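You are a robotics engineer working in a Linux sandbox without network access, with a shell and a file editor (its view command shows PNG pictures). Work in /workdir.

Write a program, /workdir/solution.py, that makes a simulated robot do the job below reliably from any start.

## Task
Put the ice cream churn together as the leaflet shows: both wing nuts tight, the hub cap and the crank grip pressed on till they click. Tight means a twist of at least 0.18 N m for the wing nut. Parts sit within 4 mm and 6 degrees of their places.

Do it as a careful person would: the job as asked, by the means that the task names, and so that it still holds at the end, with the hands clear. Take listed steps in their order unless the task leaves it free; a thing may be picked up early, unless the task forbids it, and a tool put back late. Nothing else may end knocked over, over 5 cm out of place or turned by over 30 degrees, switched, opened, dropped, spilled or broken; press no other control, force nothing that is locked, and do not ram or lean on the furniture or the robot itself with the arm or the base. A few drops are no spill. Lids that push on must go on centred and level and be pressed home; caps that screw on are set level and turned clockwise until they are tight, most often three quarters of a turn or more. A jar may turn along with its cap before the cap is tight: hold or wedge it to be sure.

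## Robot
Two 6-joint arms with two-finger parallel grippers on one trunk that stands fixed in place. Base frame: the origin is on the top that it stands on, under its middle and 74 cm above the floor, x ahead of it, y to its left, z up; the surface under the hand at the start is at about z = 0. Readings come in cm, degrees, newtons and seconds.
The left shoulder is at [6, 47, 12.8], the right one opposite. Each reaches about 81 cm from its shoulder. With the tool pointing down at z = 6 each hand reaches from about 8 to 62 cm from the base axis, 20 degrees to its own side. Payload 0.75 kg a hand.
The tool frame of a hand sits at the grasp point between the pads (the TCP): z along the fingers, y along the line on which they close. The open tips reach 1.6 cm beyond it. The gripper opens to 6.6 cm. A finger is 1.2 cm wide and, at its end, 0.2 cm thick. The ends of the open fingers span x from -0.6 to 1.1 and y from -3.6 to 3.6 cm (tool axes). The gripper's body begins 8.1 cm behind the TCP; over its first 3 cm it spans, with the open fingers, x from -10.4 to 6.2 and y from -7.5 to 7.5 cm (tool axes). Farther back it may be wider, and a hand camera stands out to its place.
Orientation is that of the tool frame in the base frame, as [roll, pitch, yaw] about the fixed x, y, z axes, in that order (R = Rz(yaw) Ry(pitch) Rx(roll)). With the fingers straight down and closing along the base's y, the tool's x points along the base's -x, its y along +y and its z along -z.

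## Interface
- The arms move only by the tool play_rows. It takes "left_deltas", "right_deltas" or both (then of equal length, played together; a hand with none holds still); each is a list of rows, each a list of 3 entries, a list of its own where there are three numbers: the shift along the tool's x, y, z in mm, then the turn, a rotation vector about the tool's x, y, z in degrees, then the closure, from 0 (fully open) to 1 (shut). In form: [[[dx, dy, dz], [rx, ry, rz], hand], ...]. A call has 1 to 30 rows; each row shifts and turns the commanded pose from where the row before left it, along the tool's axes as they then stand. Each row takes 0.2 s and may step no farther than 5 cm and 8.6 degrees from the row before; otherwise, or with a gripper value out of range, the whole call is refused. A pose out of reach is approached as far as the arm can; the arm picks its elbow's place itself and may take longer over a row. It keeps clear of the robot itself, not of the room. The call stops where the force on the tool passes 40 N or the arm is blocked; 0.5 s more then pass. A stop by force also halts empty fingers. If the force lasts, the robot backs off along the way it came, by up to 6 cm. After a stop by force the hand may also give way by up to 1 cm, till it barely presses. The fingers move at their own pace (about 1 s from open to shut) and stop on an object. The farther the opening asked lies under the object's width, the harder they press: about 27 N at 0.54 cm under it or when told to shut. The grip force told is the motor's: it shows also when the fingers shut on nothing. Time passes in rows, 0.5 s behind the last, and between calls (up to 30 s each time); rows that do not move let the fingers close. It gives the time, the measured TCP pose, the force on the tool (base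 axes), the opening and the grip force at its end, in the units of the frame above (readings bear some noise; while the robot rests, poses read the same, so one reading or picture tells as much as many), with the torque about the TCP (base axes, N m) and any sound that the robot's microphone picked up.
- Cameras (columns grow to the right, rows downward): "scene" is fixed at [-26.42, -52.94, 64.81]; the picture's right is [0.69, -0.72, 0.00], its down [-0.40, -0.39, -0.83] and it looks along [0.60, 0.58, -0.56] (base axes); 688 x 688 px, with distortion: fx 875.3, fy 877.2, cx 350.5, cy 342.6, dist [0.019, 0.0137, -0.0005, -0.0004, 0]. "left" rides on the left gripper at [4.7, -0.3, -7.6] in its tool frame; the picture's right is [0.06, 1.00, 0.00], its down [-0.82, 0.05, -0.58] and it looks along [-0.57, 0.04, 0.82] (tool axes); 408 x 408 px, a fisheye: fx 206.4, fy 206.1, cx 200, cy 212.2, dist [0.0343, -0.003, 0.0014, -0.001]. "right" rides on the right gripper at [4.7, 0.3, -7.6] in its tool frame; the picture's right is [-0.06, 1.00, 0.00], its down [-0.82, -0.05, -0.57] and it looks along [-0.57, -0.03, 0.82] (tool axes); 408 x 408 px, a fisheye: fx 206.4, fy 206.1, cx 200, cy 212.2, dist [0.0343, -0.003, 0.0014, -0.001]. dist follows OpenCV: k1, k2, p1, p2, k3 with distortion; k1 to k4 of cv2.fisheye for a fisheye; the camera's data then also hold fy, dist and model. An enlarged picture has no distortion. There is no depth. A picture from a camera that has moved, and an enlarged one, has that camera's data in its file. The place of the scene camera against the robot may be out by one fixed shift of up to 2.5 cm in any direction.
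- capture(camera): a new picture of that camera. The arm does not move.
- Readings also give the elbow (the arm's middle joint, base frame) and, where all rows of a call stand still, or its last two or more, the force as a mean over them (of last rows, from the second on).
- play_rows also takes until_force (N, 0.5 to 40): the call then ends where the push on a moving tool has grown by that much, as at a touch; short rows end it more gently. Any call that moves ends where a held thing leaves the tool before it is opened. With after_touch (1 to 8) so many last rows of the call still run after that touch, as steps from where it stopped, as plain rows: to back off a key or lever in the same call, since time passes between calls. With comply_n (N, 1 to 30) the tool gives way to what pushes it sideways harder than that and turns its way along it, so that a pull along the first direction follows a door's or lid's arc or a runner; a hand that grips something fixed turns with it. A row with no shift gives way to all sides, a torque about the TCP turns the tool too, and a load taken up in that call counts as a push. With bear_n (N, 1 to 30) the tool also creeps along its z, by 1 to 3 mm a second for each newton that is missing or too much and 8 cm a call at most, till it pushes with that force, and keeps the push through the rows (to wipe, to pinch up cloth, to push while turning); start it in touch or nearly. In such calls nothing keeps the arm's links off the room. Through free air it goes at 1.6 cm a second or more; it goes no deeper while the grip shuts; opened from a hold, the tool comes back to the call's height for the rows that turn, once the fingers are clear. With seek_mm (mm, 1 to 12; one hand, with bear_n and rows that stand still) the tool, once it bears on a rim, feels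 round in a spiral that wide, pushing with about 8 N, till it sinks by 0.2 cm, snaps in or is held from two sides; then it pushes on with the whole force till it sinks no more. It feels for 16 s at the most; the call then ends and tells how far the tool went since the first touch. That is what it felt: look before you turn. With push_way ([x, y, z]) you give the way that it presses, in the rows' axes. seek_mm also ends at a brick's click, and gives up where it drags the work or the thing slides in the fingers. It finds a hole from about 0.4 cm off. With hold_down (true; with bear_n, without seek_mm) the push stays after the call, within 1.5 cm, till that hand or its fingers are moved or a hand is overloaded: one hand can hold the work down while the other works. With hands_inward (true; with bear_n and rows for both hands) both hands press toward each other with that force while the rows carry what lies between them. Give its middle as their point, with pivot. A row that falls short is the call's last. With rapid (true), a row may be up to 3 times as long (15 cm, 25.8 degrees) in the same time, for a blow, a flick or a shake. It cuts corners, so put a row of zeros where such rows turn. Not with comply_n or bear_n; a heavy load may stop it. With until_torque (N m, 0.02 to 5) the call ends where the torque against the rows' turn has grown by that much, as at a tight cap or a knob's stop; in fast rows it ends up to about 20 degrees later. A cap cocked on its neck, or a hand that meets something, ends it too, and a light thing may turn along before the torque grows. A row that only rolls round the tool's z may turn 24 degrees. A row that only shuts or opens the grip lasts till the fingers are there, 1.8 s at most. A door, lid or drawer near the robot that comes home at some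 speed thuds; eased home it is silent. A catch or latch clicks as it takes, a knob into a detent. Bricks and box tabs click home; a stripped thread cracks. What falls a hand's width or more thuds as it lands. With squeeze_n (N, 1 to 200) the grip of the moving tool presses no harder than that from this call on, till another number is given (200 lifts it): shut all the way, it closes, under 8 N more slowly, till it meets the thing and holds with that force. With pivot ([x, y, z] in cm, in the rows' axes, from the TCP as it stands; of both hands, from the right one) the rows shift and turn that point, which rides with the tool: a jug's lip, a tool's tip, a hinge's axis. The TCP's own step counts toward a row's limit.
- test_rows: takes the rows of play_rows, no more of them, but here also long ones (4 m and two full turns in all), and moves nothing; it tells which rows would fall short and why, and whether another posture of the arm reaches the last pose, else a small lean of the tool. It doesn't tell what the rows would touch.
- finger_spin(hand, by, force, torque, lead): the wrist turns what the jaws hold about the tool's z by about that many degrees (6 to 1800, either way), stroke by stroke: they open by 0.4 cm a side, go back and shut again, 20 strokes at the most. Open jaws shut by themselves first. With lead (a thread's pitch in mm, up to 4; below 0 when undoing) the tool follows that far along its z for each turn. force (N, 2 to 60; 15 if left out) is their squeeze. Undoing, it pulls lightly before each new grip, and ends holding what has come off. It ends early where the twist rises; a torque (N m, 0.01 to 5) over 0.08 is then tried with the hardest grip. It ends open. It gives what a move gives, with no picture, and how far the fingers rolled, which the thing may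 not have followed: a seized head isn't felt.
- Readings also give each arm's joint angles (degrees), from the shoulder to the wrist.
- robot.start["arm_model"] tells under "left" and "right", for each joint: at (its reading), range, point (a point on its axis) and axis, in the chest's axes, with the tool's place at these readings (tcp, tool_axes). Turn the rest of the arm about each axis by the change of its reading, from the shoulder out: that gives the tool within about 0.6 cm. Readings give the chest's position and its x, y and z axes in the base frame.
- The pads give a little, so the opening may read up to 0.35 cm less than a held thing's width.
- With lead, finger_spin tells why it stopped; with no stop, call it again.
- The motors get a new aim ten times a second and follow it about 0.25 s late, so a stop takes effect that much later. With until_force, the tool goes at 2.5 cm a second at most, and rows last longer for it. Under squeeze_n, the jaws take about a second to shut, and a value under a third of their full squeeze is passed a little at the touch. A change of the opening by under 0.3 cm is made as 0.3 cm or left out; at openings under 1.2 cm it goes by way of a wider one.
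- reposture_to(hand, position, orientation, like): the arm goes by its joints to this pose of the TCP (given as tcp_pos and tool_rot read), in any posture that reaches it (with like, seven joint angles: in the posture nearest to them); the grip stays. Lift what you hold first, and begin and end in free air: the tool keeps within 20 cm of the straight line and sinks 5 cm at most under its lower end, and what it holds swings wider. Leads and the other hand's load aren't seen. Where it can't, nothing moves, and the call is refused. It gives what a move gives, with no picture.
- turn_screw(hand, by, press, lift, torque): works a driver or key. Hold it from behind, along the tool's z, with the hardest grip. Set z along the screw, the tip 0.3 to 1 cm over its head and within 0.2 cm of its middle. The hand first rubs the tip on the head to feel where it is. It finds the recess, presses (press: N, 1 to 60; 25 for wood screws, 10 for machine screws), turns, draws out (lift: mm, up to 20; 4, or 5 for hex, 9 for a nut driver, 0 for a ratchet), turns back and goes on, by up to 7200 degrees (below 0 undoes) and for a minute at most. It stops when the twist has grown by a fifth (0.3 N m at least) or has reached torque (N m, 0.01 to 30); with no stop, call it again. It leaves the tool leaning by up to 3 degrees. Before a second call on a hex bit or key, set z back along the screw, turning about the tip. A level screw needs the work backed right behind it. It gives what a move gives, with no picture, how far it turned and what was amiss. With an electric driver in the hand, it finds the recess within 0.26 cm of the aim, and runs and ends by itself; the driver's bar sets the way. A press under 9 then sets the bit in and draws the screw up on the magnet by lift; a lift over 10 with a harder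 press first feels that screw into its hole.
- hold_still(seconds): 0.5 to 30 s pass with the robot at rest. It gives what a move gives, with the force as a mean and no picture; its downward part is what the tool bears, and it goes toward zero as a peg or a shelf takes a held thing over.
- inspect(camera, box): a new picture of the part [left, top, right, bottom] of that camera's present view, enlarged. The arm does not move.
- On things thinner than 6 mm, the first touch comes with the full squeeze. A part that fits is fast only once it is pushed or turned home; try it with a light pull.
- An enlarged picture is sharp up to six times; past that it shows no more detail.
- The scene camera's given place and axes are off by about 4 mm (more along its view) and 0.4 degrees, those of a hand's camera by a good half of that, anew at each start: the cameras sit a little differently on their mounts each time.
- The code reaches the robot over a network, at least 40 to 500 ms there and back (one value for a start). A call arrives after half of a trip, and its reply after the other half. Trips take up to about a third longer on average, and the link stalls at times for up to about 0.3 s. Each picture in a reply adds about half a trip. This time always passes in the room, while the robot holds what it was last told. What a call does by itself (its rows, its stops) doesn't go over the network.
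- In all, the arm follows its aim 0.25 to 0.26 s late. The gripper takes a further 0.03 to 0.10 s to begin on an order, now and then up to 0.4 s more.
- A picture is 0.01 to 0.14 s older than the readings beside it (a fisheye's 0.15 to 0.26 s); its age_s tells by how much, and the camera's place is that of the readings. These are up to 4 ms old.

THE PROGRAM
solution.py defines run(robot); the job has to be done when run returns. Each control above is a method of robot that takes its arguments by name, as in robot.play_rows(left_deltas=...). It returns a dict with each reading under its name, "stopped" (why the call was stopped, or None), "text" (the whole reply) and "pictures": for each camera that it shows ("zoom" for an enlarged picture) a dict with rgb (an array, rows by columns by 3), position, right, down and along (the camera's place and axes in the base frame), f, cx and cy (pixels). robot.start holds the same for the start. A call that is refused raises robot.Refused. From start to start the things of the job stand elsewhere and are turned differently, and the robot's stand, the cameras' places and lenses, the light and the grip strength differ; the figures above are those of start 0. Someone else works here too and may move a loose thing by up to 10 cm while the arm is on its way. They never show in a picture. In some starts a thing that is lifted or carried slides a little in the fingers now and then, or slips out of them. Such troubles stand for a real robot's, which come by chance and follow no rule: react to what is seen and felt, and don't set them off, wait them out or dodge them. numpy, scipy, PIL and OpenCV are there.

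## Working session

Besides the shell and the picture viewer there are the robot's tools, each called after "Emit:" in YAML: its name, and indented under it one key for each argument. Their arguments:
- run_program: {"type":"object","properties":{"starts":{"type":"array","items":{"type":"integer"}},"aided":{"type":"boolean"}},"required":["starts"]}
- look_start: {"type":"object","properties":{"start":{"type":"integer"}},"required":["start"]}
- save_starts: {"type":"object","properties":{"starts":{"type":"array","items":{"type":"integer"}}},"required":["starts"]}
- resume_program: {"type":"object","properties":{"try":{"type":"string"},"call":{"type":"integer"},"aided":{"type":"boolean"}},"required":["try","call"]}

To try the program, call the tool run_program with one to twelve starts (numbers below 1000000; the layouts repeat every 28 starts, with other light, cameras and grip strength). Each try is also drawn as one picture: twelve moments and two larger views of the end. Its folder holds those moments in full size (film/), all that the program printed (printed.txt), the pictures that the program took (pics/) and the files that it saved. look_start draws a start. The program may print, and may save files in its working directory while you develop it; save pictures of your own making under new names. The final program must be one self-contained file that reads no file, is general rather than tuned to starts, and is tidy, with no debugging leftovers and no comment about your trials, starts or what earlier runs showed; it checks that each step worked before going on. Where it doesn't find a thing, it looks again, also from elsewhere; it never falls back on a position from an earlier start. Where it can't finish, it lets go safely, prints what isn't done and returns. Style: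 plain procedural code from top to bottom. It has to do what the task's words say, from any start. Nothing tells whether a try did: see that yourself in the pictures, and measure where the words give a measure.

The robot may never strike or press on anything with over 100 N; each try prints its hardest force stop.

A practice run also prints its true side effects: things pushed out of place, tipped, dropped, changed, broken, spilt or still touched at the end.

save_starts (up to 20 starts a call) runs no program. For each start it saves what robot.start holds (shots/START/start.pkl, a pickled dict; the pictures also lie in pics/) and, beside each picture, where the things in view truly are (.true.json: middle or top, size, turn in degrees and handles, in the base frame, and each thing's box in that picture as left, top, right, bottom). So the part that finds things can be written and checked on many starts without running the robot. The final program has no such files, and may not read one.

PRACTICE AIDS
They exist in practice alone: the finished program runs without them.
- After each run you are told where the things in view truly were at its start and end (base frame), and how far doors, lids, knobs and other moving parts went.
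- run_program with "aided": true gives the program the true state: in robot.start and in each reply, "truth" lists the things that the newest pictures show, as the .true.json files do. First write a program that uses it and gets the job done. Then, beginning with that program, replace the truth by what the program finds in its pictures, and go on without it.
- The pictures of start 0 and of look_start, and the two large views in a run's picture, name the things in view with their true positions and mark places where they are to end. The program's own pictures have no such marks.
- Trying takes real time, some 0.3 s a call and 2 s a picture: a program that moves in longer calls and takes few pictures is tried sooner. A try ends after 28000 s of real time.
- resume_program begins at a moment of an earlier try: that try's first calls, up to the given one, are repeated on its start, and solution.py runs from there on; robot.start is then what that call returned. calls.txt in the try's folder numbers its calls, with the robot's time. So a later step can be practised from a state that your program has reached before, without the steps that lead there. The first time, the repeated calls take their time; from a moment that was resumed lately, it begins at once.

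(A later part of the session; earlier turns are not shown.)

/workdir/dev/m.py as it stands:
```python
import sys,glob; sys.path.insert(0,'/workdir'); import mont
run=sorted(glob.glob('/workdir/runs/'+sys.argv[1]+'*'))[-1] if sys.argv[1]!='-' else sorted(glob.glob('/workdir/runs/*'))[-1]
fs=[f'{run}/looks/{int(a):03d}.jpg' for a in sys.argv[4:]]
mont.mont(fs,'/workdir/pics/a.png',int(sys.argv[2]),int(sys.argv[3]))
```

Emit:
run_program:
  starts: [1,4,9,12,2,3]
  aided: true

```text
start 1: the program ran to its end; ended at 878 s after 658 calls; force stops 0; side effects: none; picture: runs/033_start1/film.png
truly, at the start (base frame, cm): churn tub middle [30.8, 10.3, 8.8], turned -105.0 degrees; freezer can middle [19.1, 55.0, 5.8], turned 12.0 degrees; dasher middle [30.8, 26.4, 9.0], turned -61.0 degrees; can lid middle [16.5, 33.5, 1.2], turned 77.0 degrees; churn bridge middle [44.0, 11.4, 0.6], turned -86.0 degrees; brass bush middle [47.5, 7.9, 1.1], turned 93.0 degrees; churn crank middle [37.6, -8.3, 1.4], turned 114.0 degrees; wing nut middle [14.2, 13.7, 0.8], turned -101.0 degrees; wing nut middle [38.2, -24.8, 0.8], turned -106.0 degrees; hub cap middle [16.8, 8.1, 0.9], turned -15.0 degrees; crank grip middle [13.3, 2.5, 1.2], turned 110.0 degrees; dasher block middle [41.8, 39.5, 1.2], turned -90.0 degrees; pump collar middle [37.8, -39.0, 1.7], turned -90.0 degrees; ice cream churn leaflet middle [61.3, 14.9, 13.3], turned -87.0 degrees; dosing cup middle [28.3, -46.0, 2.6], turned -90.0 degrees; square pump jar middle [39.8, -48.0, 5.3], turned -84.0 degrees
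truly, at the end (base frame, cm): churn tub middle [30.8, 10.3, 8.8], turned -105.0 degrees; freezer can middle [30.9, 10.3, 7.6], turned -73.0 degrees; dasher middle [30.8, 10.3, 11.2], turned -105.0 degrees; can lid middle [30.8, 10.3, 13.9], turned -67.0 degrees; churn bridge middle [30.8, 10.2, 16.2], turned -106.0 degrees; brass bush middle [30.8, 10.3, 16.8], turned 86.0 degrees; churn crank middle [37.6, -8.3, 1.4], turned 114.0 degrees; wing nut middle [33.0, 18.2, 17.8], turned -43.0 degrees; wing nut middle [38.2, -24.8, 0.8], turned -106.0 degrees; hub cap middle [16.8, 8.1, 0.9], turned -15.0 degrees; crank grip middle [13.3, 2.5, 1.2], turned 110.0 degrees; pump stand middle [32.3, -65.0, 1.5], turned -90.0 degrees; pump barrel middle [39.8, -79.0, 6.1], turned -90.0 degrees; dosing cup middle [28.3, -46.0, 2.6], turned -90.0 degrees; drying block middle [39.8, -86.0, 1.7], turned -90.0 degrees
Setback with the bridge: the bridge is not as it was.
Setback with the first nut: stopped in row 4 (left hand): the held thing left the tool; the commanded pose is now the measured one.
Setback with the first nut: stopped in row 3 (left hand): the held thing left the tool; the commanded pose is now the measured one.
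Setback with the first nut: stopped in row 4 (left hand): the held thing left the tool; the commanded pose is now the measured one.
Setback with the first nut: stopped in row 3 (left hand): the held thing left the tool; the commanded pose is now the measured one.
Setback with the first nut: stopped in row 4 (left hand): the held thing left the tool; the commanded pose is now the measured one.
Setback with the first nut: stopped in row 3 (left hand): the held thing left the tool; the commanded pose is now the measured one.
Setback with the first nut: stopped in row 4 (left hand): the held thing left the tool; the commanded pose is now the measured one.
Setback with the first nut: stopped in row 3 (left hand): the held thing left the tool; the commanded pose is now the measured one.
Not done: first nut, second nut, crank, cap, grip.

start 4: the program ran to its end; ended at 1337 s after 896 calls; force stops 0; side effects: none; picture: runs/033_start4/film.png
truly, at the start (base frame, cm): churn tub middle [29.3, 5.2, 8.8], turned -98.0 degrees; freezer can middle [48.0, 43.6, 5.8], turned 25.0 degrees; dasher middle [47.7, 14.9, 9.0], turned -156.0 degrees; can lid middle [29.8, 25.1, 1.2], turned -176.0 degrees; churn bridge middle [42.7, -20.4, 0.6], turned -112.0 degrees; brass bush middle [21.3, 29.8, 1.1], turned 39.0 degrees; churn crank middle [16.2, -2.1, 1.4], turned -9.0 degrees; wing nut middle [48.2, -1.0, 0.8], turned -59.0 degrees; wing nut middle [16.5, 3.2, 0.8], turned 9.0 degrees; hub cap middle [21.2, -28.4, 0.9], turned -144.0 degrees; crank grip middle [30.9, -22.3, 1.2], turned -7.0 degrees; dasher block middle [41.8, 29.5, 1.2], turned -90.0 degrees; ice cream churn leaflet middle [62.7, 5.0, 13.3], turned -90.0 degrees; pump collar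 middle [37.8, -49.0, 1.7], turned -90.0 degrees
truly, at the end (base frame, cm): churn tub middle [29.3, 5.2, 8.8], turned -98.0 degrees; freezer can middle [29.3, 5.1, 7.6], turned -25.0 degrees; can lid middle [29.3, 5.1, 14.0], turned 163.0 degrees; churn bridge middle [29.3, 5.2, 16.2], turned -98.0 degrees; brass bush middle [29.3, 5.2, 16.8], turned 21.0 degrees; churn crank middle [29.7, 7.6, 19.1], turned 82.0 degrees; wing nut middle [28.2, -2.9, 17.8], turned -158.0 degrees; wing nut middle [30.4, 13.3, 17.8], turned 120.0 degrees; hub cap middle [29.3, 5.3, 20.2], turned 141.0 degrees; crank grip middle [30.1, 10.3, 20.5], turned -101.0 degrees; pump stand middle [32.3, -75.0, 1.5], turned -90.0 degrees; dosing cup middle [28.3, -56.0, 2.6], turned -90.0 degrees; square pump jar middle [39.8, -58.0, 5.3], turned -84.0 degrees; pump collar middle [37.8, -49.0, 1.7], turned -90.0 degrees
Setback with the first nut: stopped in row 3 (left hand): the held thing left the tool; the commanded pose is now the measured one.
The churn is together.

start 9: the program ran to its end; ended at 1400 s after 909 calls; force stops 0; side effects: none; picture: runs/033_start9/film.png
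truly, at the start (base frame, cm): churn tub middle [16.5, 2.6, 8.8], turned 97.0 degrees; freezer can middle [33.3, 6.9, 5.8], turned 8.0 degrees; dasher middle [29.1, 14.8, 9.0], turned 10.0 degrees; can lid middle [16.6, 25.6, 1.2], turned 65.0 degrees; churn bridge middle [43.7, -24.7, 0.6], turned 107.0 degrees; brass bush middle [14.4, 17.0, 1.1], turned -81.0 degrees; churn crank middle [14.2, -33.9, 1.4], turned 145.0 degrees; wing nut middle [28.0, 22.4, 0.8], turned -69.0 degrees; wing nut middle [26.2, -14.2, 0.8], turned 0.0 degrees; hub cap middle [6.6, -13.1, 0.9], turned 166.0 degrees; crank grip middle [34.2, -2.6, 1.2], turned -20.0 degrees; pump collar middle [32.8, -49.0, 1.7], turned -90.0 degrees; ice cream churn leaflet middle [56.3, 9.3, 13.3], turned -90.0 degrees; dasher block middle [36.8, 29.5, 1.2], turned -90.0 degrees; square pump jar middle [34.8, -58.0, 5.3], turned -84.0 degrees; dosing cup middle [23.3, -56.0, 2.6], turned -90.0 degrees
truly, at the end (base frame, cm): churn tub middle [16.5, 2.7, 8.8], turned 97.0 degrees; freezer can middle [16.6, 2.6, 7.6], turned 129.0 degrees; dasher middle [16.7, 2.6, 11.2], turned 6.0 degrees; can lid middle [16.6, 2.7, 14.1], turned 57.0 degrees; churn bridge middle [16.6, 2.7, 16.2], turned 97.0 degrees; brass bush middle [16.7, 2.6, 16.8], turned -72.0 degrees; churn crank middle [14.2, -33.9, 1.4], turned 145.0 degrees; wing nut middle [17.5, -5.5, 17.8], turned -88.0 degrees; wing nut middle [15.6, 10.8, 17.8], turned 123.0 degrees; hub cap middle [6.6, -13.1, 0.9], turned 166.0 degrees; crank grip middle [34.2, -2.6, 1.2], turned -20.0 degrees; pump stand middle [27.3, -75.0, 1.5], turned -90.0 degrees; dosing cup middle [23.3, -56.0, 2.6], turned -90.0 degrees; square pump jar middle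 [34.8, -58.0, 5.3], turned -84.0 degrees; pump barrel middle [34.8, -89.0, 6.1], turned -90.0 degrees; pump collar middle [32.8, -49.0, 1.7], turned -90.0 degrees
Setback with the can: the can is not as it was.
Setback with the can: the hand does not get to the can.
Setback with the can: the hand does not get to the can.
Setback with the first nut: stopped in row 4 (left hand): the held thing left the tool; the commanded pose is now the measured one.
Setback with the second nut: stopped in row 4 (right hand): the held thing left the tool; the commanded pose is now the measured one.
Setback with the second nut: stopped in row 4 (right hand): the held thing left the tool; the commanded pose is now the measured one.
Setback with the second nut: stopped in row 4 (right hand): the held thing left the tool; the commanded pose is now the measured one.
Setback with the second nut: stopped in row 4 (right hand): the held thing left the tool; the commanded pose is now the measured one.
Setback with the second nut: stopped in row 4 (right hand): the held thing left the tool; the commanded pose is now the measured one.
Setback with the second nut: stopped in row 4 (right hand): the held thing left the tool; the commanded pose is now the measured one.
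Setback with the second nut: stopped in row 4 (right hand): the held thing left the tool; the commanded pose is now the measured one.
Setback with the second nut: stopped in row 4 (right hand): the held thing left the tool; the commanded pose is now the measured one.
Not done: second nut, crank, cap, grip.

start 12: the program ran to its end; ended at 1339 s after 1047 calls; force stops 0; side effects: none; picture: runs/033_start12/film.png
truly, at the start (base frame, cm): churn tub middle [18.1, -0.9, 8.8], turned -16.0 degrees; freezer can middle [44.1, 10.3, 5.8], turned -179.0 degrees; dasher middle [14.7, 28.7, 9.0], turned -5.0 degrees; can lid middle [31.4, 21.1, 1.2], turned -120.0 degrees; churn bridge middle [35.1, -25.4, 0.6], turned -106.0 degrees; brass bush middle [34.3, 12.6, 1.1], turned 160.0 degrees; churn crank middle [25.5, -25.8, 1.4], turned -52.0 degrees; wing nut middle [14.0, -25.0, 0.8], turned 114.0 degrees; wing nut middle [16.9, -39.9, 0.8], turned 20.0 degrees; hub cap middle [41.1, -9.8, 0.9], turned 173.0 degrees; crank grip middle [43.3, -4.8, 1.2], turned -147.0 degrees; dasher block middle [41.8, 24.5, 1.2], turned -90.0 degrees; pump collar middle [37.8, -54.0, 1.7], turned -90.0 degrees; dosing cup middle [28.3, -61.0, 2.6], turned -90.0 degrees; square pump jar middle [39.8, -63.0, 5.3], turned -84.0 degrees
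truly, at the end (base frame, cm): churn tub middle [18.0, -0.9, 8.8], turned -18.0 degrees; freezer can middle [17.8, -0.9, 7.6], turned 139.0 degrees; dasher middle [17.8, -0.9, 11.2], turned -22.0 degrees; can lid middle [17.8, -0.8, 13.9], turned -152.0 degrees; churn bridge middle [17.9, -0.9, 16.2], turned -18.0 degrees; brass bush middle [17.9, -0.9, 16.8], turned 110.0 degrees; churn crank middle [20.1, -1.8, 19.1], turned -22.0 degrees; wing nut middle [25.7, -3.5, 17.8], turned 53.0 degrees; wing nut middle [10.2, 1.7, 17.8], turned 121.0 degrees; hub cap middle [17.9, -0.9, 20.1], turned -174.0 degrees; crank grip middle [22.6, -2.8, 20.5], turned 172.0 degrees; dosing cup middle [28.3, -61.0, 2.6], turned -90.0 degrees; pump stand middle [32.3, -80.0, 1.5], turned -90.0 degrees; square pump jar middle [39.8, -63.0, 5.3], turned -84.0 degrees; pump collar middle [37.8, -54.0, 1.7], turned -90.0 degrees; pump barrel middle [39.8, -94.0, 6.1], turned -90.0 degrees
Setback with the bridge: stopped in row 9 (right hand): the held thing left the tool; the commanded pose is now the measured one.
Setback with the first nut: stopped in row 4 (right hand): the held thing left the tool; the commanded pose is now the measured one.
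Setback with the first nut: stopped in row 3 (right hand): the held thing left the tool; the commanded pose is now the measured one.
Setback with the first nut: stopped in row 3 (right hand): the held thing left the tool; the commanded pose is now the measured one.
Setback with the second nut: the fingers missed the second nut.
Setback with the second nut: the fingers missed the second nut.
The churn is together.

start 2: the program ran to its end; ended at 1192 s after 843 calls; force stops 0; side effects: none; picture: runs/033_start2/film.png
truly, at the start (base frame, cm): churn tub middle [25.1, 25.5, 8.8], turned 92.0 degrees; freezer can middle [21.5, 62.5, 5.8], turned 155.0 degrees; dasher middle [31.7, 44.4, 9.0], turned 77.0 degrees; can lid middle [12.3, 32.4, 1.2], turned 90.0 degrees; churn bridge middle [44.0, -1.3, 0.6], turned -91.0 degrees; brass bush middle [42.8, 35.5, 1.1], turned -171.0 degrees; churn crank middle [13.5, -6.0, 1.4], turned 109.0 degrees; wing nut middle [43.0, 17.2, 0.8], turned 156.0 degrees; wing nut middle [30.8, 3.6, 0.8], turned -170.0 degrees; hub cap middle [49.3, 12.9, 0.9], turned 103.0 degrees; crank grip middle [28.6, 9.3, 1.2], turned -8.0 degrees; dasher block middle [41.8, 49.5, 1.2], turned -90.0 degrees; square pump jar middle [39.8, -38.0, 5.3], turned -84.0 degrees; pump stand middle [32.3, -55.0, 1.5], turned -90.0 degrees; dosing cup middle [28.3, -36.0, 2.6], turned -90.0 degrees; pump barrel middle [39.8, -69.0, 6.1], turned -90.0 degrees
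truly, at the end (base frame, cm): churn tub middle [25.2, 25.6, 8.8], turned 91.0 degrees; freezer can middle [25.2, 25.5, 7.6], turned 63.0 degrees; dasher middle [25.2, 25.5, 11.2], turned 2.0 degrees; can lid middle [25.3, 25.4, 14.0], turned -15.0 degrees; churn bridge middle [25.3, 25.5, 16.2], turned -89.0 degrees; brass bush middle [25.3, 25.5, 16.8], turned 159.0 degrees; churn crank middle [13.5, -6.0, 1.4], turned 109.0 degrees; wing nut middle [25.0, 33.8, 17.8], turned 87.0 degrees; wing nut middle [25.4, 17.4, 17.8], turned 146.0 degrees; hub cap middle [49.3, 12.9, 0.9], turned 103.0 degrees; crank grip middle [28.6, 9.3, 1.2], turned -8.0 degrees; pump barrel middle [39.8, -69.0, 6.1], turned -90.0 degrees; pump stand middle [32.3, -55.0, 1.5], turned -90.0 degrees; pump plunger middle [39.8, -78.5, 6.0], turned -90.0 degrees; drying block middle [39.8, -76.0, 1.7], turned -90.0 degrees
Setback with the first nut: stopped in row 4 (left hand): the held thing left the tool; the commanded pose is now the measured one.
Setback with the first nut: stopped in row 4 (left hand): the held thing left the tool; the commanded pose is now the measured one.
Setback with the first nut: stopped in row 3 (left hand): the held thing left the tool; the commanded pose is now the measured one.
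Setback with the second nut: stopped in row 3 (left hand): the held thing left the tool; the commanded pose is now the measured one.
Setback with the second nut: stopped in row 3 (left hand): the held thing left the tool; the commanded pose is now the measured one.
Setback with the second nut: stopped in row 3 (left hand): the held thing left the tool; the commanded pose is now the measured one.
Setback with the second nut: stopped in row 4 (left hand): the held thing left the tool; the commanded pose is now the measured one.
Setback with the second nut: stopped in row 3 (left hand): the held thing left the tool; the commanded pose is now the measured one.
Setback with the second nut: stopped in row 3 (left hand): the held thing left the tool; the commanded pose is now the measured one.
Setback with the second nut: stopped in row 4 (left hand): the held thing left the tool; the commanded pose is now the measured one.
Setback with the second nut: stopped in row 4 (left hand): the held thing left the tool; the commanded pose is now the measured one.
Not done: second nut, crank, cap, grip.

start 3: the program ran to its end; ended at 1103 s after 752 calls; force stops 3, the hardest at 58 N; side effects: none; picture: runs/033_start3/film.png
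truly, at the start (base frame, cm): churn tub middle [29.8, 0.8, 8.8], turned -81.0 degrees; freezer can middle [17.0, 34.8, 5.8], turned -71.0 degrees; dasher middle [46.3, 37.1, 9.0], turned 122.0 degrees; can lid middle [12.1, 0.9, 1.2], turned 59.0 degrees; churn bridge middle [10.2, -17.4, 0.6], turned -118.0 degrees; brass bush middle [13.2, 22.2, 1.1], turned 5.0 degrees; churn crank middle [24.3, -42.9, 1.4], turned 44.0 degrees; wing nut middle [27.9, -23.9, 0.8], turned -52.0 degrees; wing nut middle [10.5, -34.2, 0.8], turned -123.0 degrees; hub cap middle [34.2, -20.1, 0.9], turned -47.0 degrees; crank grip middle [22.6, -16.6, 1.2], turned -27.0 degrees; pump collar middle [32.8, -54.0, 1.7], turned -90.0 degrees; square pump jar middle [34.8, -63.0, 5.3], turned -84.0 degrees; ice cream churn leaflet middle [56.7, 2.1, 13.3], turned -89.0 degrees; dasher block middle [36.8, 24.5, 1.2], turned -90.0 degrees; dosing cup middle [23.3, -61.0, 2.6], turned -90.0 degrees
truly, at the end (base frame, cm): churn tub middle [29.8, 0.8, 8.8], turned -81.0 degrees; freezer can middle [29.8, 0.7, 7.6], turned -99.0 degrees; dasher middle [29.8, 0.7, 11.2], turned 95.0 degrees; can lid middle [29.8, 0.7, 13.9], turned 93.0 degrees; churn bridge middle [29.8, 0.8, 16.2], turned -81.0 degrees; brass bush middle [29.8, 0.7, 16.8], turned 11.0 degrees; churn crank middle [24.3, -42.9, 1.4], turned 44.0 degrees; wing nut middle [31.1, -7.3, 17.8], turned -67.0 degrees; wing nut middle [18.9, -26.6, 0.7], turned 64.0 degrees; hub cap middle [34.2, -20.1, 0.9], turned -47.0 degrees; crank grip middle [22.6, -16.6, 1.2], turned -27.0 degrees; dosing cup middle [23.3, -61.0, 2.6], turned -90.0 degrees; pump stand middle [27.3, -80.0, 1.5], turned -90.0 degrees; square pump jar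 middle [34.8, -63.0, 5.3], turned -84.0 degrees; pump collar middle [32.8, -54.0, 1.7], turned -90.0 degrees; pump barrel middle [34.8, -94.0, 6.1], turned -90.0 degrees
Setback with the first nut: stopped in row 4 (right hand): the held thing left the tool; the commanded pose is now the measured one.
Setback with the second nut: the hand does not get to the second nut.
Setback with the second nut: the fingers missed the second nut.
Setback with the second nut: stopped in row 1 (right hand): the force on the tool passed its limit at 44 N (the readings are from after the stop); the commanded pose is now the measured one.
Setback with the second nut: the second nut is not as it was.
Setback with the second nut: stopped in row 1 (right hand): the force on the tool passed its limit at 58 N (the readings are from after the stop); the commanded pose is now the measured one.
Setback with the second nut: the second nut is not as it was.
Setback with the second nut: stopped in row 1 (right hand): the force on the tool passed its limit at 49 N (the readings are from after the stop); the commanded pose is now the measured one.
Setback with the second nut: stopped in row 3 (right hand): the held thing left the tool; the commanded pose is now the measured one.
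Not done: second nut, crank, cap, grip.
```

```bash
cd /workdir/runs; grep -n -v ' pic ' 033_start1/log.txt | sed -n '/first nut on/,$p' | cut -c1-220 | head -90
```

```text
311:[400] == checkpoint first nut on sim 515 s, real 483 s
312:[400] stance left (np.float64(-1.6594657914450437), 0) -85.0
317:[408]   seated? first nut [-0.01 -0.01  0.02] lean 0.5 turn 0.5
318:[412]     fork [0.04 0.12 0.09] free True begin 13
322:[417]   nut z 17.36 coasted 3
323:[417]    truth first nut [33.0, 18.2, 18.4] yaw -101.0 tilt 0 | belief-truth [-0.08 -0.01 -0.03] yaw -101 tilt 0.3
324:[418]     fork [-0.01 -0.07 -0.03] free True begin -81
328:[423]   nut z 17.31 coasted 1
329:[423]    truth first nut [33.0, 18.2, 18.3] yaw 78.0 tilt 0 | belief-truth [-0.08 -0.01  0.02] yaw 77 tilt 0.1
330:[424]     fork [ 0.02 -0.07 -0.03] free True begin -79
334:[429]   nut z 17.26 coasted 3
335:[429]    truth first nut [33.0, 18.2, 18.3] yaw -100.0 tilt 0 | belief-truth [-0.08 -0.01 -0.03] yaw -101 tilt 0.1
336:[430]     fork [-0.   -0.04 -0.03] free True begin -81
340:[435]   nut z 17.21 coasted 2
341:[435]    truth first nut [33.0, 18.2, 18.2] yaw 78.0 tilt 0 | belief-truth [-0.09 -0.01  0.02] yaw 78 tilt 0.3
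342:[436]     fork [ 0.02 -0.12  0.05] free True begin -80
346:[441]   nut z 17.17 coasted 1
347:[441]    truth first nut [33.0, 18.2, 18.2] yaw -102.0 tilt 0 | belief-truth [-0.08 -0.01 -0.02] yaw -103 tilt 0.4
348:[444]     fork [-0.09  0.03 -0.04] free True begin -79
352:[449]   nut z 17.12 coasted 1
353:[449]    truth first nut [33.0, 18.2, 18.1] yaw 78.0 tilt 0 | belief-truth [-0.08 -0.01  0.03] yaw 78 tilt 0.4
354:[450]     fork [0.09 0.06 0.09] free True begin -79
358:[455]   nut z 17.07 coasted 0
359:[455]    truth first nut [33.0, 18.2, 18.1] yaw -103.0 tilt 0 | belief-truth [-0.08 -0.01 -0.02] yaw -103 tilt 0.4
360:[456]     fork [ 0.03 -0.    0.13] free True begin -78
364:[461]   nut z 17.02 coasted 2
365:[461]    truth first nut [33.0, 18.2, 18.0] yaw 79.0 tilt 0 | belief-truth [-0.08 -0.01  0.03] yaw 78 tilt 0.5
366:[462]     fork [ 0.08 -0.01  0.17] free True begin -80
370:[467]   nut z 16.97 coasted -2
371:[467]    truth first nut [33.0, 18.2, 18.0] yaw -105.0 tilt 0 | belief-truth [-0.08 -0.01 -0.02] yaw -106 tilt 0.5
372:[469]     fork [-0.06  0.04  0.17] free True begin -76
376:[474]   nut z 16.92 coasted 5
377:[474]    truth first nut [33.0, 18.2, 17.9] yaw 82.0 tilt 0 | belief-truth [-0.08 -0.01  0.04] yaw 82 tilt 0.5
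378:[476]     fork [-0.09  0.07 -0.  ] free False begin -84
379:[486]     more 87.42527643585493 0.08034866282521116
383:[493]   nut z 16.87 coasted 3
384:[493]    truth first nut [33.0, 18.2, 17.8] yaw -110.0 tilt 0 | belief-truth [-0.08 -0.01  0.08] yaw -110 tilt 0.6
385:[495]     fork [0.08 0.11 0.06] free False begin -72
389:[511]   nut z 16.82 coasted 3
390:[511]    truth first nut [33.0, 18.2, 17.8] yaw 71.0 tilt 0 | belief-truth [-0.07 -0.02  0.03] yaw 71 tilt 0.6
391:[513]     fork [-0.08  0.09  0.08] free False begin -72
392:[521]     more 64.3456904756234 0.10004385523544829
393:[522]     more 75.73781039430504 0.35009126625909637
394:[523] play_rows stopped: stopped in row 4 (left hand): the held thing left the tool; the commanded pose is now the measured one ['stopped in row 4 (left hand): the held thing left the tool; the commanded pose is now 
395:Setback with the first nut: stopped in row 4 (left hand): the held thing left the tool; the commanded pose is now the measured one.
396:[526] stance left (np.float64(-46.6624818716019), 0) -145.0
401:[535]   seated? first nut [-0.01 -0.03 -0.56] lean 0.3 turn 1.5
402:[538]     fork [ 0.08  0.07 -0.07] free False begin -18
403:[541]     more 30.660667798805054 0.2099431604379517
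404:[542]     more 34.96128796824299 0.3099727680203344
405:[543]     more 35.25822831624743 0.36997769791248347
406:[544] play_rows stopped: stopped in row 3 (left hand): the held thing left the tool; the commanded pose is now the measured one ['stopped in row 3 (left hand): the held thing left the tool; the commanded pose is now 
407:Setback with the first nut: stopped in row 3 (left hand): the held thing left the tool; the commanded pose is now the measured one.
408:[547] stance left (np.float64(-46.66287023391005), 0) -145.0
413:[554]   seated? first nut [-0.01 -0.03 -0.55] lean 0.1 turn -5.1
414:[557]     fork [-0.    0.02  0.05] free False begin -11
415:[560]     more 37.569191631970554 0.2799141450330539
416:[561]     more 37.96888541784266 0.35001913537916024
417:[562] play_rows stopped: stopped in row 4 (left hand): the held thing left the tool; the commanded pose is now the measured one ['stopped in row 4 (left hand): the held thing left the tool; the commanded pose is now 
418:Setback with the first nut: stopped in row 4 (left hand): the held thing left the tool; the commanded pose is now the measured one.
419:[565] stance left (np.float64(-46.62090722036648), 0) -145.0
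424:[573]   seated? first nut [-0.01 -0.03 -0.55] lean 0.5 turn -5.5
425:[576]     fork [-0.06 -0.1   0.11] free False begin -11
426:[579]     more 38.03998720364471 0.249672255933114
427:[580]     more 39.64114009832777 0.43012507749814455
428:[581] play_rows stopped: stopped in row 3 (left hand): the held thing left the tool; the commanded pose is now the measured one ['stopped in row 3 (left hand): the held thing left the tool; the commanded pose is now 
429:Setback with the first nut: stopped in row 3 (left hand): the held thing left the tool; the commanded pose is now the measured one.
430:[584] stance left (np.float64(-46.61040432799703), 0) -145.0
435:[591]   seated? first nut [-0.   -0.02 -0.55] lean 0.7 turn -6.4
436:[593]     fork [0.05 0.05 0.14] free False begin -10
437:[596]     more 38.95420271373795 0.14969900009351447
438:[597]     more 45.752389865106544 0.5204276563347418
439:[598] play_rows stopped: stopped in row 4 (left hand): the held thing left the tool; the commanded pose is now the measured one ['stopped in row 4 (left hand): the held thing left the tool; the commanded pose is now 
440:Setback with the first nut: stopped in row 4 (left hand): the held thing left the tool; the commanded pose is now the measured one.
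441:[601] stance left (np.float64(-46.598116225858966), 0) -145.0
446:[609]   seated? first nut [ 0.   -0.03 -0.55] lean 0.7 turn 3.1
447:[612]     fork [-0.08 -0.03 -0.03] free False begin -4
448:[615]     more 44.275125488691266 0.25983146666018286
449:[616]     more 45.97841971280224 0.22991343051745478
450:[617]     more 48.0741814307387 0.5399798608849832
451:[618] play_rows stopped: stopped in row 3 (left hand): the held thing left the tool; the commanded pose is now the measured one ['stopped in row 3 (left hand): the held thing left the tool; the commanded pose is now 
452:Setback with the first nut: stopped in row 3 (left hand): the held thing left the tool; the commanded pose is now the measured one.
453:[621] stance left (np.float64(-46.61520064993511), 0) -145.0
458:[628]   seated? first nut [ 0.01 -0.03 -0.56] lean 0.7 turn 2.5
459:[631]     fork [ 0.01 -0.04  0.07] free False begin -4
460:[634]     more 46.057574742866976 0.24968253590201445
461:[635]     more 47.35890955835026 0.4095024180579829
462:[636] play_rows stopped: stopped in row 4 (left hand): the held thing left the tool; the commanded pose is now the measured one ['stopped in row 4 (left hand): the held thing left the tool; the commanded pose is now 
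463:Setback with the first nut: stopped in row 4 (left hand): the held thing left the tool; the commanded pose is now the measured one.
464:[639] stance left (np.float64(-46.61554117827942), 0) -145.0
```

View /workdir/runs/033_start4/film.png

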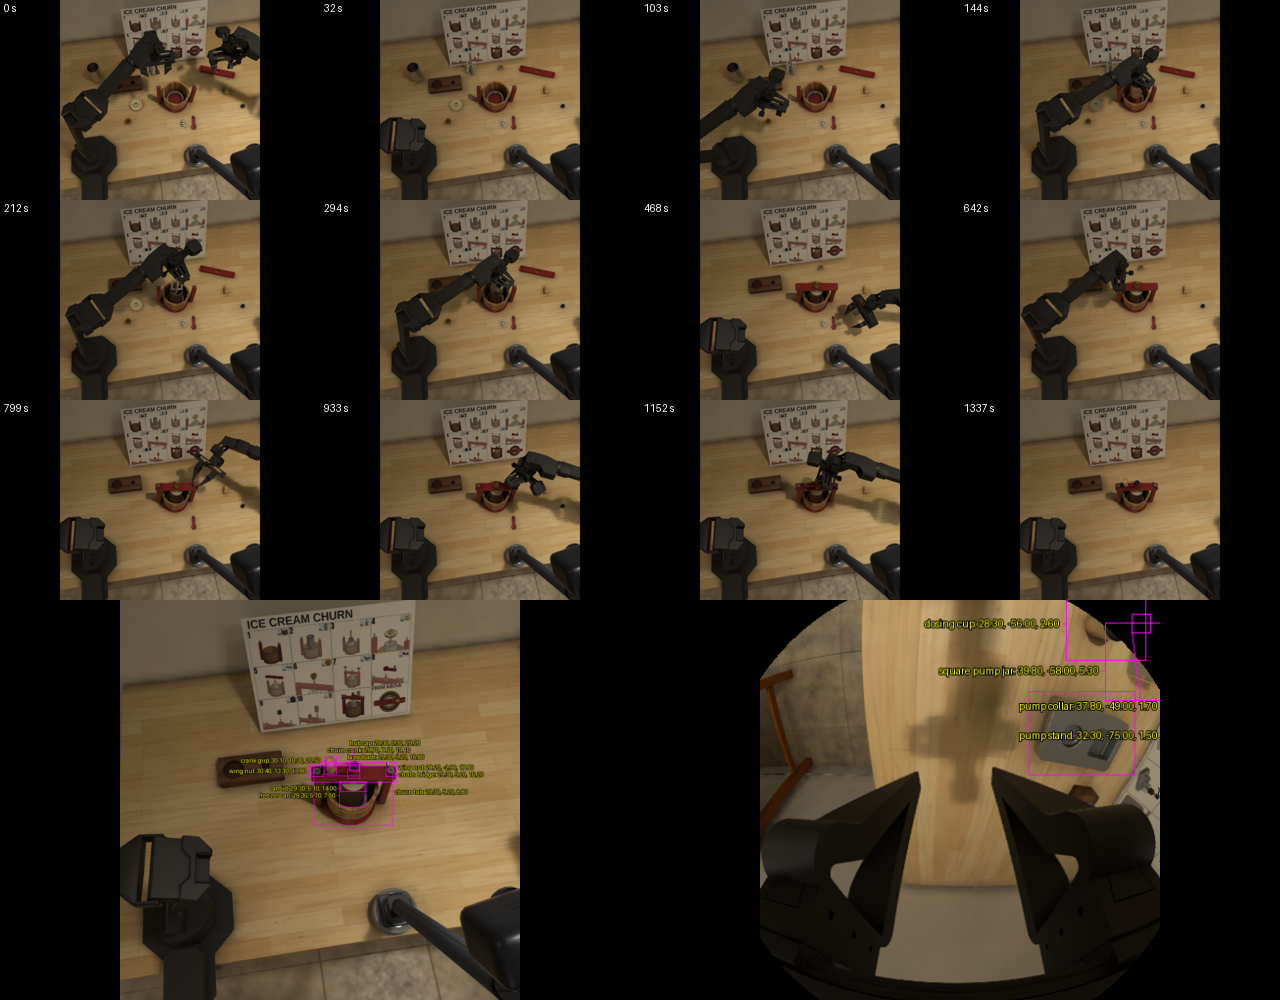

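```bash
cd /workdir/runs; f(){ grep -v ' pic ' $1/log.txt | sed -n "$2" | cut -c1-190; }; f 033_start4 '/second nut done/,$p' | head -90; echo; f 033_start9 '/checkpoint survey/,/can on/p' | head -40
```

```text
[691] == checkpoint second nut done sim 1036 s, real 945 s
[691]    truth second nut [28.2, -2.9, 17.8] yaw -158.0 tilt 0 | belief-truth [ 0.03 -0.07 -0.03] yaw 22 tilt 0.2
[691] plan crank left tilt 10 None
[726]    lined [-0.09  0.01 -0.04]
[730]    lined [-0.09 -0.05  0.05]
[734]    lined [ 0.   -0.01  0.  ]
[735]    sink 2.10 [ 0.03  0.04 -0.01] 1.05
[736]    sink 1.50 [-0.03 -0.12  0.13] 1.02
[737]    sink 0.90 [ 0.07 -0.06 -0.03] 0.85
[738]    sink 0.30 [ 0.06 -0.03 -0.16] 0.67
[739]    sink -0.05 [ 0.06 -0.07  0.15] 4.07
[739]   stopped at 0.10333897461490409
[739]    truth crank [29.6, 7.5, 19.2] yaw 82.0 tilt 1 | belief-truth [0.06 0.03 0.1 ] yaw 82 tilt 0.3
[746]   seated? crank [0.04 0.04 0.12] lean 2.9 turn 0.7
[746] == checkpoint crank on sim 1111 s, real 1011 s
[746] == checkpoint crank done sim 1111 s, real 1011 s
[746]    truth crank [29.7, 7.6, 19.1] yaw 82.0 tilt 6 | belief-truth [-0.13  0.09  0.11] yaw 83 tilt 2.8
[746] plan cap right tilt 28 None
[783]    lined [ 0.04  0.05 -0.07]
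[784]    sink 0.60 [0.02 0.05 0.05] 1.39
[785]    sink 0.00 [0.01 0.05 0.1 ] 3.41
[786]    sink -0.25 [0.04 0.1  0.37] 3.51
[786]   stopped at 0.11614882760639844
[786]    truth cap [29.3, 5.3, 20.2] yaw 139.0 tilt 1 | belief-truth [0.02 0.05 0.07] yaw 68 tilt 0.5
[793]   seated? cap [-0.05  0.02  0.14] lean 2.1 turn 1.4
[793] == checkpoint cap on sim 1173 s, real 1067 s
[793] stance left (np.float64(-105.31780361427316), 6) -90
[810]    sink 0.00 [0.1  0.04 0.25] 1.87
[810] touch at 0.25319635833931287
[811]    press 7 [ 0.06  0.11 -0.11] [0.38, -0.39, 1.39]
[812]    press 11 [ 0.05  0.14 -0.22] [0.97, -1.01, 5.59]
[813]    press 15 [ 0.05  0.2  -0.3 ] [0.47, 0.79, 9.01]
[814]    press 19 [ 0.04  0.23 -0.33] [0.95, -0.54, 16.33]
[815] play_rows stopped: None ['heard: snap'] {}
[815]    press 23 [ 0.07  0.18 -0.35] [-3.43, 6.69, 19.94]
[822] pressed True [-0.03 -0.02 -0.06] [ 0.04  0.02 19.24]
[822]    truth cap [29.3, 5.2, 20.1] yaw 141.0 tilt 0 | belief-truth [-0.01  0.02 -0.01] yaw 68 tilt 0.2
[822]    truth crank [29.7, 7.6, 19.2] yaw 82.0 tilt 2 | belief-truth [-0.1  -0.01  0.04] yaw 81 tilt 2.3
[822]    truth bush [29.3, 5.2, 16.8] yaw 21.0 tilt 1 | belief-truth [-0.02  0.04  0.1 ] yaw -69 tilt 0.9
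[822]    truth dasher [29.3, 5.2, 11.2] yaw 172.0 tilt 0 | belief-truth [-0.01  0.01  0.  ] yaw -96 tilt 0.3
[822] == checkpoint cap done sim 1219 s, real 1102 s
[822]    truth cap [29.3, 5.2, 20.1] yaw 141.0 tilt 0 | belief-truth [-0.01  0.02 -0.01] yaw 68 tilt 0.2
[822] plan grip right tilt 52 None
[855]    lined [ 0.04  0.01 -0.1 ]
[856]    sink 1.80 [-0.    0.05  0.04] 0.92
[857]    sink 1.20 [-0.1  -0.02 -0.05] 0.26
[858]    sink 0.60 [-0.1   0.02  0.05] 1.41
[859]    sink -0.00 [-0.09  0.11  0.19] 2.32
[859]   stopped at 0.19224646909494658
[859]    truth grip [30.0, 10.3, 20.6] yaw -100.0 tilt 2 | belief-truth [-0.1   0.06  0.04] yaw 67 tilt 2.3
[866]   seated? grip [ 0.03 -0.04  0.17] lean 0.7 turn -0.8
[866] == checkpoint grip on sim 1282 s, real 1156 s
[866] stance left (np.float64(-146.34437672074188), 0) -90
[881]    sink 0.00 [ 0.07 -0.02  0.1 ] 2.25
[882]    sink -0.25 [ 0.08 -0.01  0.23] 3.16
[882] touch at -0.02211586207097227
[883]    press 7 [ 0.1   0.13 -0.14] [1.59, -0.93, 5.16]
[884]    press 11 [ 0.16  0.25 -0.28] [0.71, 1.98, 11.56]
[885] play_rows stopped: None ['heard: snap'] {}
[885]    press 15 [ 0.24  0.34 -0.4 ] [1.17, 2.88, 17.94]
[892] pressed True [-0.01  0.04  0.13] [ 5.07  0.   18.46]
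[892]    truth grip [30.1, 10.3, 20.5] yaw -101.0 tilt 3 | belief-truth [-0.1   0.02  0.02] yaw 67 tilt 3.1
[892]    truth crank [29.7, 7.6, 19.1] yaw 82.0 tilt 3 | belief-truth [-0.08  0.02  0.08] yaw 82 tilt 3.1
[892]    truth bush [29.3, 5.2, 16.8] yaw 21.0 tilt 1 | belief-truth [-0.02  0.06  0.07] yaw -69 tilt 0.9
[892]    truth dasher [29.3, 5.1, 11.2] yaw 172.0 tilt 1 | belief-truth [-0.01  0.11  0.01] yaw -96 tilt 0.3
[892] == checkpoint grip done sim 1324 s, real 1197 s
[892]    truth grip [30.1, 10.3, 20.5] yaw -101.0 tilt 3 | belief-truth [-0.1   0.02  0.02] yaw 67 tilt 3.1
The churn is together.
[896] == checkpoint end sim 1336 s, real 1202 s

[36] == checkpoint survey sim 59 s, real 88 s
[36] plan can left tilt 10 None
Setback with the can: the can is not as it was.
[53]   recognise scene [13.44  6.56  5.77] can 0.00
[66]   recognise left camera [38.26 15.55  3.53] can 0.00
[70]   recognise left camera [15.28  5.96  3.64] can 0.00
[74]   recognise left camera [38.68 15.72  3.05] can 0.71
[74] plan can left tilt -70 [28.   42.24  2.95]
Setback with the can: the hand does not get to the can.
[95] plan can left tilt -70 [46.   42.24  2.95]
Setback with the can: the hand does not get to the can.
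[118] plan can left tilt -90 [46.   42.24  2.95]
[145]    sink 0.00 [ 0.09  0.06 -0.01] 0.76
[146]    sink -0.25 [0.15 0.06 0.17] 5.31
[151] plan can left tilt -54 None
[178]    lined [ 0.02 -0.08 -0.17]
[179]    sink 7.75 [0.07 0.05 0.09] 0.0
[180]    sink 7.15 [ 0.08 -0.01  0.12] 0.23
[181]    sink 6.55 [0.04 0.03 0.07] -0.27
[182]    sink 5.95 [0.03 0.02 0.08] 0.04
[183]    sink 5.35 [ 0.02  0.01 -0.01] -0.19
[184]    sink 4.75 [ 0.03 -0.05  0.18] -0.33
[185]    sink 4.15 [ 0.   -0.01 -0.01] 0.0
[186]    sink 3.55 [ 0.04 -0.01  0.08] 0.0
[187]    sink 2.95 [0.04 0.03 0.03] 0.18
[188]    sink 2.35 [ 0.07 -0.02  0.02] -0.07
[189]    sink 1.75 [ 0.03  0.04 -0.06] -0.04
[190]    sink 1.15 [0.03 0.04 0.  ] -0.31
[191]    sink 0.55 [0.1  0.08 0.59] 10.34
[192]    felt round 1.136213212767733 -> 0.42823634435122937
[193]    sink -0.05 [0.59 0.43 0.44] 8.14
[194]    felt round 0.3852789882707704 -> 0.04737913406247857
[195]    sink -0.20 [0.18 0.28 0.22] 4.7
[195]   stopped at 0.016106298047948553
[195]    truth can [16.7, 2.8, 7.7] yaw 128.0 tilt 3 | belief-truth [-0.03  0.18 -0.08] yaw 8 tilt 1.5
[202]   seated? can [ 0.06 -0.05  0.04] lean 0.1 turn -0.4
[202] == checkpoint can on sim 317 s, real 292 s
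```

```bash
cd /workdir/runs; sed -n '/first nut done/,$p' 033_start3/log.txt | cut -c1-200 | head -130
```

```text
[533] == checkpoint first nut done sim 810 s, real 764 s
[533]    truth first nut [31.1, -7.3, 17.8] yaw -67.0 tilt 0 | belief-truth [-0.07  0.02  0.02] yaw -67 tilt 0.2
[533] plan second nut right tilt -38 None
[539]   pic 202 right camera f206 crank 0.75 second nut 0.61
[539]   pic 203 right camera f732 crank 0.80 second nut 0.63
[539]   pic 204 scene f3124 crank 0.75 second nut 0.69
[543]   pic 205 right camera f206 crank 0.76 second nut 0.63
[543]   pic 206 right camera f627 crank 0.80 second nut 0.65
[545] play_rows stopped: None ["right hand out of reach, approached as far as the arm can: row 2 (row 2: the arm would meet the robot's body; short by 0.9 cm and 0.0 degrees)"] {}
[546] play_rows stopped: None ["right hand out of reach, approached as far as the arm can: row 1 (row 1: the arm would meet the robot's body; short by 1.1 cm and 1.0 degrees)"] {}
[547] play_rows stopped: None ["right hand out of reach, approached as far as the arm can: row 1 (row 1: the arm would meet the robot's body; short by 1.1 cm and 1.0 degrees)"] {}
[548] play_rows stopped: None ["right hand out of reach, approached as far as the arm can: row 1 (row 1: the arm would meet the robot's body; short by 1.1 cm and 1.0 degrees)"] {}
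[549] play_rows stopped: None ["right hand out of reach, approached as far as the arm can: row 1 (row 1: the arm would meet the robot's body; short by 1.0 cm and 1.0 degrees)"] {}
[550] play_rows stopped: None ["right hand out of reach, approached as far as the arm can: row 1 (row 1: the arm would meet the robot's body; short by 1.1 cm and 1.0 degrees)"] {}
[551] play_rows stopped: None ["right hand out of reach, approached as far as the arm can: row 1 (row 1: the arm would meet the robot's body; short by 0.8 cm and 0.0 degrees)"] {}
[552] play_rows stopped: None ["right hand out of reach, approached as far as the arm can: row 1 (row 1: the arm would meet the robot's body; short by 0.9 cm and 0.0 degrees)"] {}
Setback with the second nut: the hand does not get to the second nut.
[555] plan second nut right tilt 63 [14.   10.    0.78]
[560]   pic 207 right camera f206 crank 0.78 second nut 0.78
[560]   pic 208 right camera f740 second nut 0.68
[560]   pic 209 scene f3124 crank 0.61 second nut 0.64
[564]   pic 210 right camera f206 crank 0.80 second nut 0.71
[564]   pic 211 right camera f640 second nut 0.63
[573]   pic 212 right camera f206 second nut 0.77
[573]   pic 213 right camera f520 second nut 0.79
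[573]   pic 214 scene f3130 
[578]   pic 215 right camera f206 crank 0.84 second nut 0.78
[578]   pic 216 right camera f509 second nut 0.77
[578]   pic 217 scene f3119 crank 0.75 second nut 0.79
[580]    sink 0.00 [-0.02  0.06  0.11] 5.19
[581]    sink -0.25 [-0.02  0.06  0.35] 16.06
[587]   pic 218 right camera f206 tub 0.55 crank 0.81 second nut 0.61
[587]   pic 219 right camera f758 second nut 0.70
[587]   pic 220 scene f3121 crank 0.76 second nut 0.73
[587] plan second nut right tilt 52 None
[593]   pic 221 right camera f206 crank 0.79 second nut 0.63
[593]   pic 222 right camera f755 second nut 0.68
[593]   pic 223 scene f3121 crank 0.69
[597]   pic 224 right camera f206 crank 0.79 second nut 0.65
[597]   pic 225 right camera f655 second nut 0.68
Setback with the second nut: the fingers missed the second nut.
[606]   pic 226 scene f520 tub 0.73 bridge 0.66 block 0.80
[607]   recognise scene [ 22.8 -13.2   0.5] second nut 0.00
[607]   pic 227
[608]   recognise scene [16.  -5.6  0.5] second nut 0.00
[608]   pic 228
[609]   recognise scene [ 33.2 -53.2   0.5] second nut 0.00
[609]   pic 229
[610]   recognise scene [ 34.4 -57.2   0.5] second nut 0.00
[610]   pic 230
[611]   recognise scene [ 32.8 -60.4   0.5] second nut 0.00
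[611]   pic 231
[612]   recognise scene [ 36.8 -60.    0.5] second nut 0.00
[612]   pic 232
[613]   recognise scene [ 36.  -66.    0.5] second nut 0.00
[613]   pic 233
[614]   recognise scene [ 48.8 -59.2   0.5] second nut 0.00
[614]   pic 234
[615]   recognise scene [ 52.4 -60.    0.5] second nut 0.00
[615]   pic 235
[616]   recognise scene [ 36.8 -72.    0.5] second nut 0.00
[616]   pic 236
[617]   recognise scene [ 41.2 -70.4   0.5] second nut 0.00
[617]   pic 237
[618]   recognise scene [ 50.  -65.2   0.5] second nut 0.00
[618]   pic 238
[619]   recognise scene [ 50.4 -69.2   0.5] second nut 0.00
[619]   pic 239
[620]   recognise scene [ 53.6 -70.8   0.5] second nut 0.00
[620]   pic 240
[621]   recognise scene [ 57.6 -67.2   0.5] second nut 0.00
[621]   pic 241
[622]   recognise scene [ 66.4 -59.6   0.5] second nut 0.00
[622]   pic 242
[623]   recognise scene [ 59.2 -70.4   0.5] second nut 0.00
[623]   pic 243
[624]   recognise scene [ 66.  -68.    0.5] second nut 0.00
[624]   pic 244
[627]   pic 245 right camera f206 tub 0.68 crank 0.77
[628]   recognise right camera [ 16.8 -28.    0.5] second nut 0.74
[628]   pic 246
[628] plan second nut right tilt 52 None
[634]   pic 247 right camera f206 crank 0.81 second nut 0.64
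[634]   pic 248 right camera f765 second nut 0.69
[634]   pic 249 scene f3121 crank 0.76
[638]   pic 250 right camera f206 crank 0.82 second nut 0.65
[638]   pic 251 right camera f642 second nut 0.69
[643] play_rows stopped: stopped in row 1 (right hand): the force on the tool passed its limit at 44 N (the readings are from after the stop); the commanded pose is now the measured one ['stops so far
Setback with the second nut: stopped in row 1 (right hand): the force on the tool passed its limit at 44 N (the readings are from after the stop); the commanded pose is now the measured one.
[644] play_rows stopped: None ['stops so far: 1, the hardest at 44 N'] {}
[645] play_rows stopped: None ['stops so far: 1, the hardest at 44 N'] {}
[646] play_rows stopped: None ['stops so far: 1, the hardest at 44 N'] {}
[646] plan second nut right tilt 52 None
[647] play_rows stopped: None ['stops so far: 1, the hardest at 44 N'] {}
[648] play_rows stopped: None ['stops so far: 1, the hardest at 44 N'] {}
[651]   pic 252 right camera f206 crank 0.78 second nut 0.10
[651]   pic 253 right camera f757 second nut 0.01
[651]   pic 254 scene f3121 crank 0.77
[652]   recognise right camera [ 16.53 -27.81   0.5 ] second nut 0.69
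[652]   pic 255
Setback with the second nut: the second nut is not as it was.
[653] play_rows stopped: None ['stops so far: 1, the hardest at 44 N'] {}
[654] play_rows stopped: None ['stops so far: 1, the hardest at 44 N'] {}
[654] plan second nut right tilt 52 None
[655] play_rows stopped: None ['stops so far: 1, the hardest at 44 N'] {}
[656] play_rows stopped: None ['stops so far: 1, the hardest at 44 N'] {}
[657] play_rows stopped: None ['stops so far: 1, the hardest at 44 N'] {}
[660]   pic 256 right camera f206 tub 0.80 crank 0.80 second nut 0.63
[660]   pic 257 right camera f745 second nut 0.68
[660]   pic 258 scene f3121 crank 0.75 second nut 0.69
[661] play_rows stopped: None ['stops so far: 1, the hardest at 44 N'] {}
[662] play_rows stopped: None ['stops so far: 1, the hardest at 44 N'] {}
[664]   pic 259 right camera f206 crank 0.80 second nut 0.65
[664]   pic 260 right camera f644 second nut 0.67
[665] play_rows stopped: None ['stops so far: 1, the hardest at 44 N'] {}
[666] play_rows stopped: None ['stops so far: 1, the hardest at 44 N'] {}
[667] play_rows stopped: None ['stops so far: 1, the hardest at 44 N'] {}
[668] play_rows stopped: None ['stops so far: 1, the hardest at 44 N'] {}
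[669] play_rows stopped: None ['stops so far: 1, the hardest at 44 N'] {}
[670] play_rows stopped: stopped in row 1 (right hand): the force on the tool passed its limit at 58 N (the readings are from after the stop); the commanded pose is now the measured one ['stops so far
Setback with the second nut: stopped in row 1 (right hand): the force on the tool passed its limit at 58 N (the readings are from after the stop); the commanded pose is now the measured one.
[671] play_rows stopped: None ['stops so far: 2, the hardest at 58 N'] {}
[672] play_rows stopped: None ['stops so far: 2, the hardest at 58 N'] {}
[673] play_rows stopped: None ['stops so far: 2, the hardest at 58 N'] {}
[673] plan second nut right tilt 52 None
[674] play_rows stopped: None ['stops so far: 2, the hardest at 58 N'] {}
[675] play_rows stopped: None ['stops so far: 2, the hardest at 58 N'] {}
[678]   pic 261 right camera f206 tub 0.66 crank 0.79 second nut 0.05
[678]   pic 262 right camera f763 second nut 0.02
[678]   pic 263 scene f3121 crank 0.75 second nut 0.11
```

```bash
cd /workdir; sed -n '/checkpoint survey/,/plan can left tilt -90/p' runs/033_start9/log.txt | cut -c1-150 | grep -v 'recognise' | head -50; python dev/m.py 033_start3 4 330 211 213 216 219 222 225 246 251 255 260 262 263; cp pics/a.png pics/b.png; sed -n 36,50p runs/033_start9/calls.txt | cut -c1-150
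```

```text
[36] == checkpoint survey sim 59 s, real 88 s
[36] plan can left tilt 10 None
[45]   pic 30 left camera f206 block 0.70 can 0.45
[45]   pic 31 left camera f700 can 0.17
[45]   pic 32 scene f3525 can 0.68
[49]   pic 33 left camera f206 block 0.66 tub 0.55 can 0.30
[49]   pic 34 left camera f569 can 0.22
Setback with the can: the can is not as it was.
[52]   pic 35 scene f587 tub 0.77 bridge 0.77 crank 0.69
[53]   pic 36
[59]   pic 37 right camera f206 tub 0.74 bridge 0.75
[65]   pic 38 left camera f206 block 0.58
[66]   pic 39
[69]   pic 40 left camera f206 block 0.69 tub 0.75
[70]   pic 41
[73]   pic 42 left camera f206 tub 0.64 block 0.66 bridge 0.70
[74]   pic 43
[74] plan can left tilt -70 [28.   42.24  2.95]
[79]   pic 44 left camera f206 block 0.68 tub 0.73 can 0.64 crank 0.75
[79]   pic 45 left camera f691 block 0.71 can 0.72
[79]   pic 46 scene f3539 block 0.71 can 0.75
[83]   pic 47 left camera f206 tub 0.70 block 0.61 can 0.67 crank 0.77
[83]   pic 48 left camera f571 can 0.74
Setback with the can: the hand does not get to the can.
[95] plan can left tilt -70 [46.   42.24  2.95]
[101]   pic 49 left camera f206 block 0.67 tub 0.73 crank 0.76 can 0.63
[101]   pic 50 left camera f669 block 0.61 can 0.71
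[101]   pic 51 scene f3539 block 0.71 can 0.77
[106]   pic 52 left camera f206 block 0.63 tub 0.68 can 0.70 crank 0.73
[106]   pic 53 left camera f568 can 0.74
Setback with the can: the hand does not get to the can.
[118] plan can left tilt -90 [46.   42.24  2.95]
36 60.5 s inspect
37 68.1 s play_rows
38 69.3 s play_rows
39 70.2 s play_rows
40 76.9 s play_rows
41 78.0 s play_rows
42 79.3 s play_rows
43 79.6 s capture
44 79.9 s inspect
45 80.2 s inspect
46 81.7 s play_rows
47 83.6 s play_rows
48 83.8 s capture
49 84.2 s inspect
50 85.5 s play_rows
```

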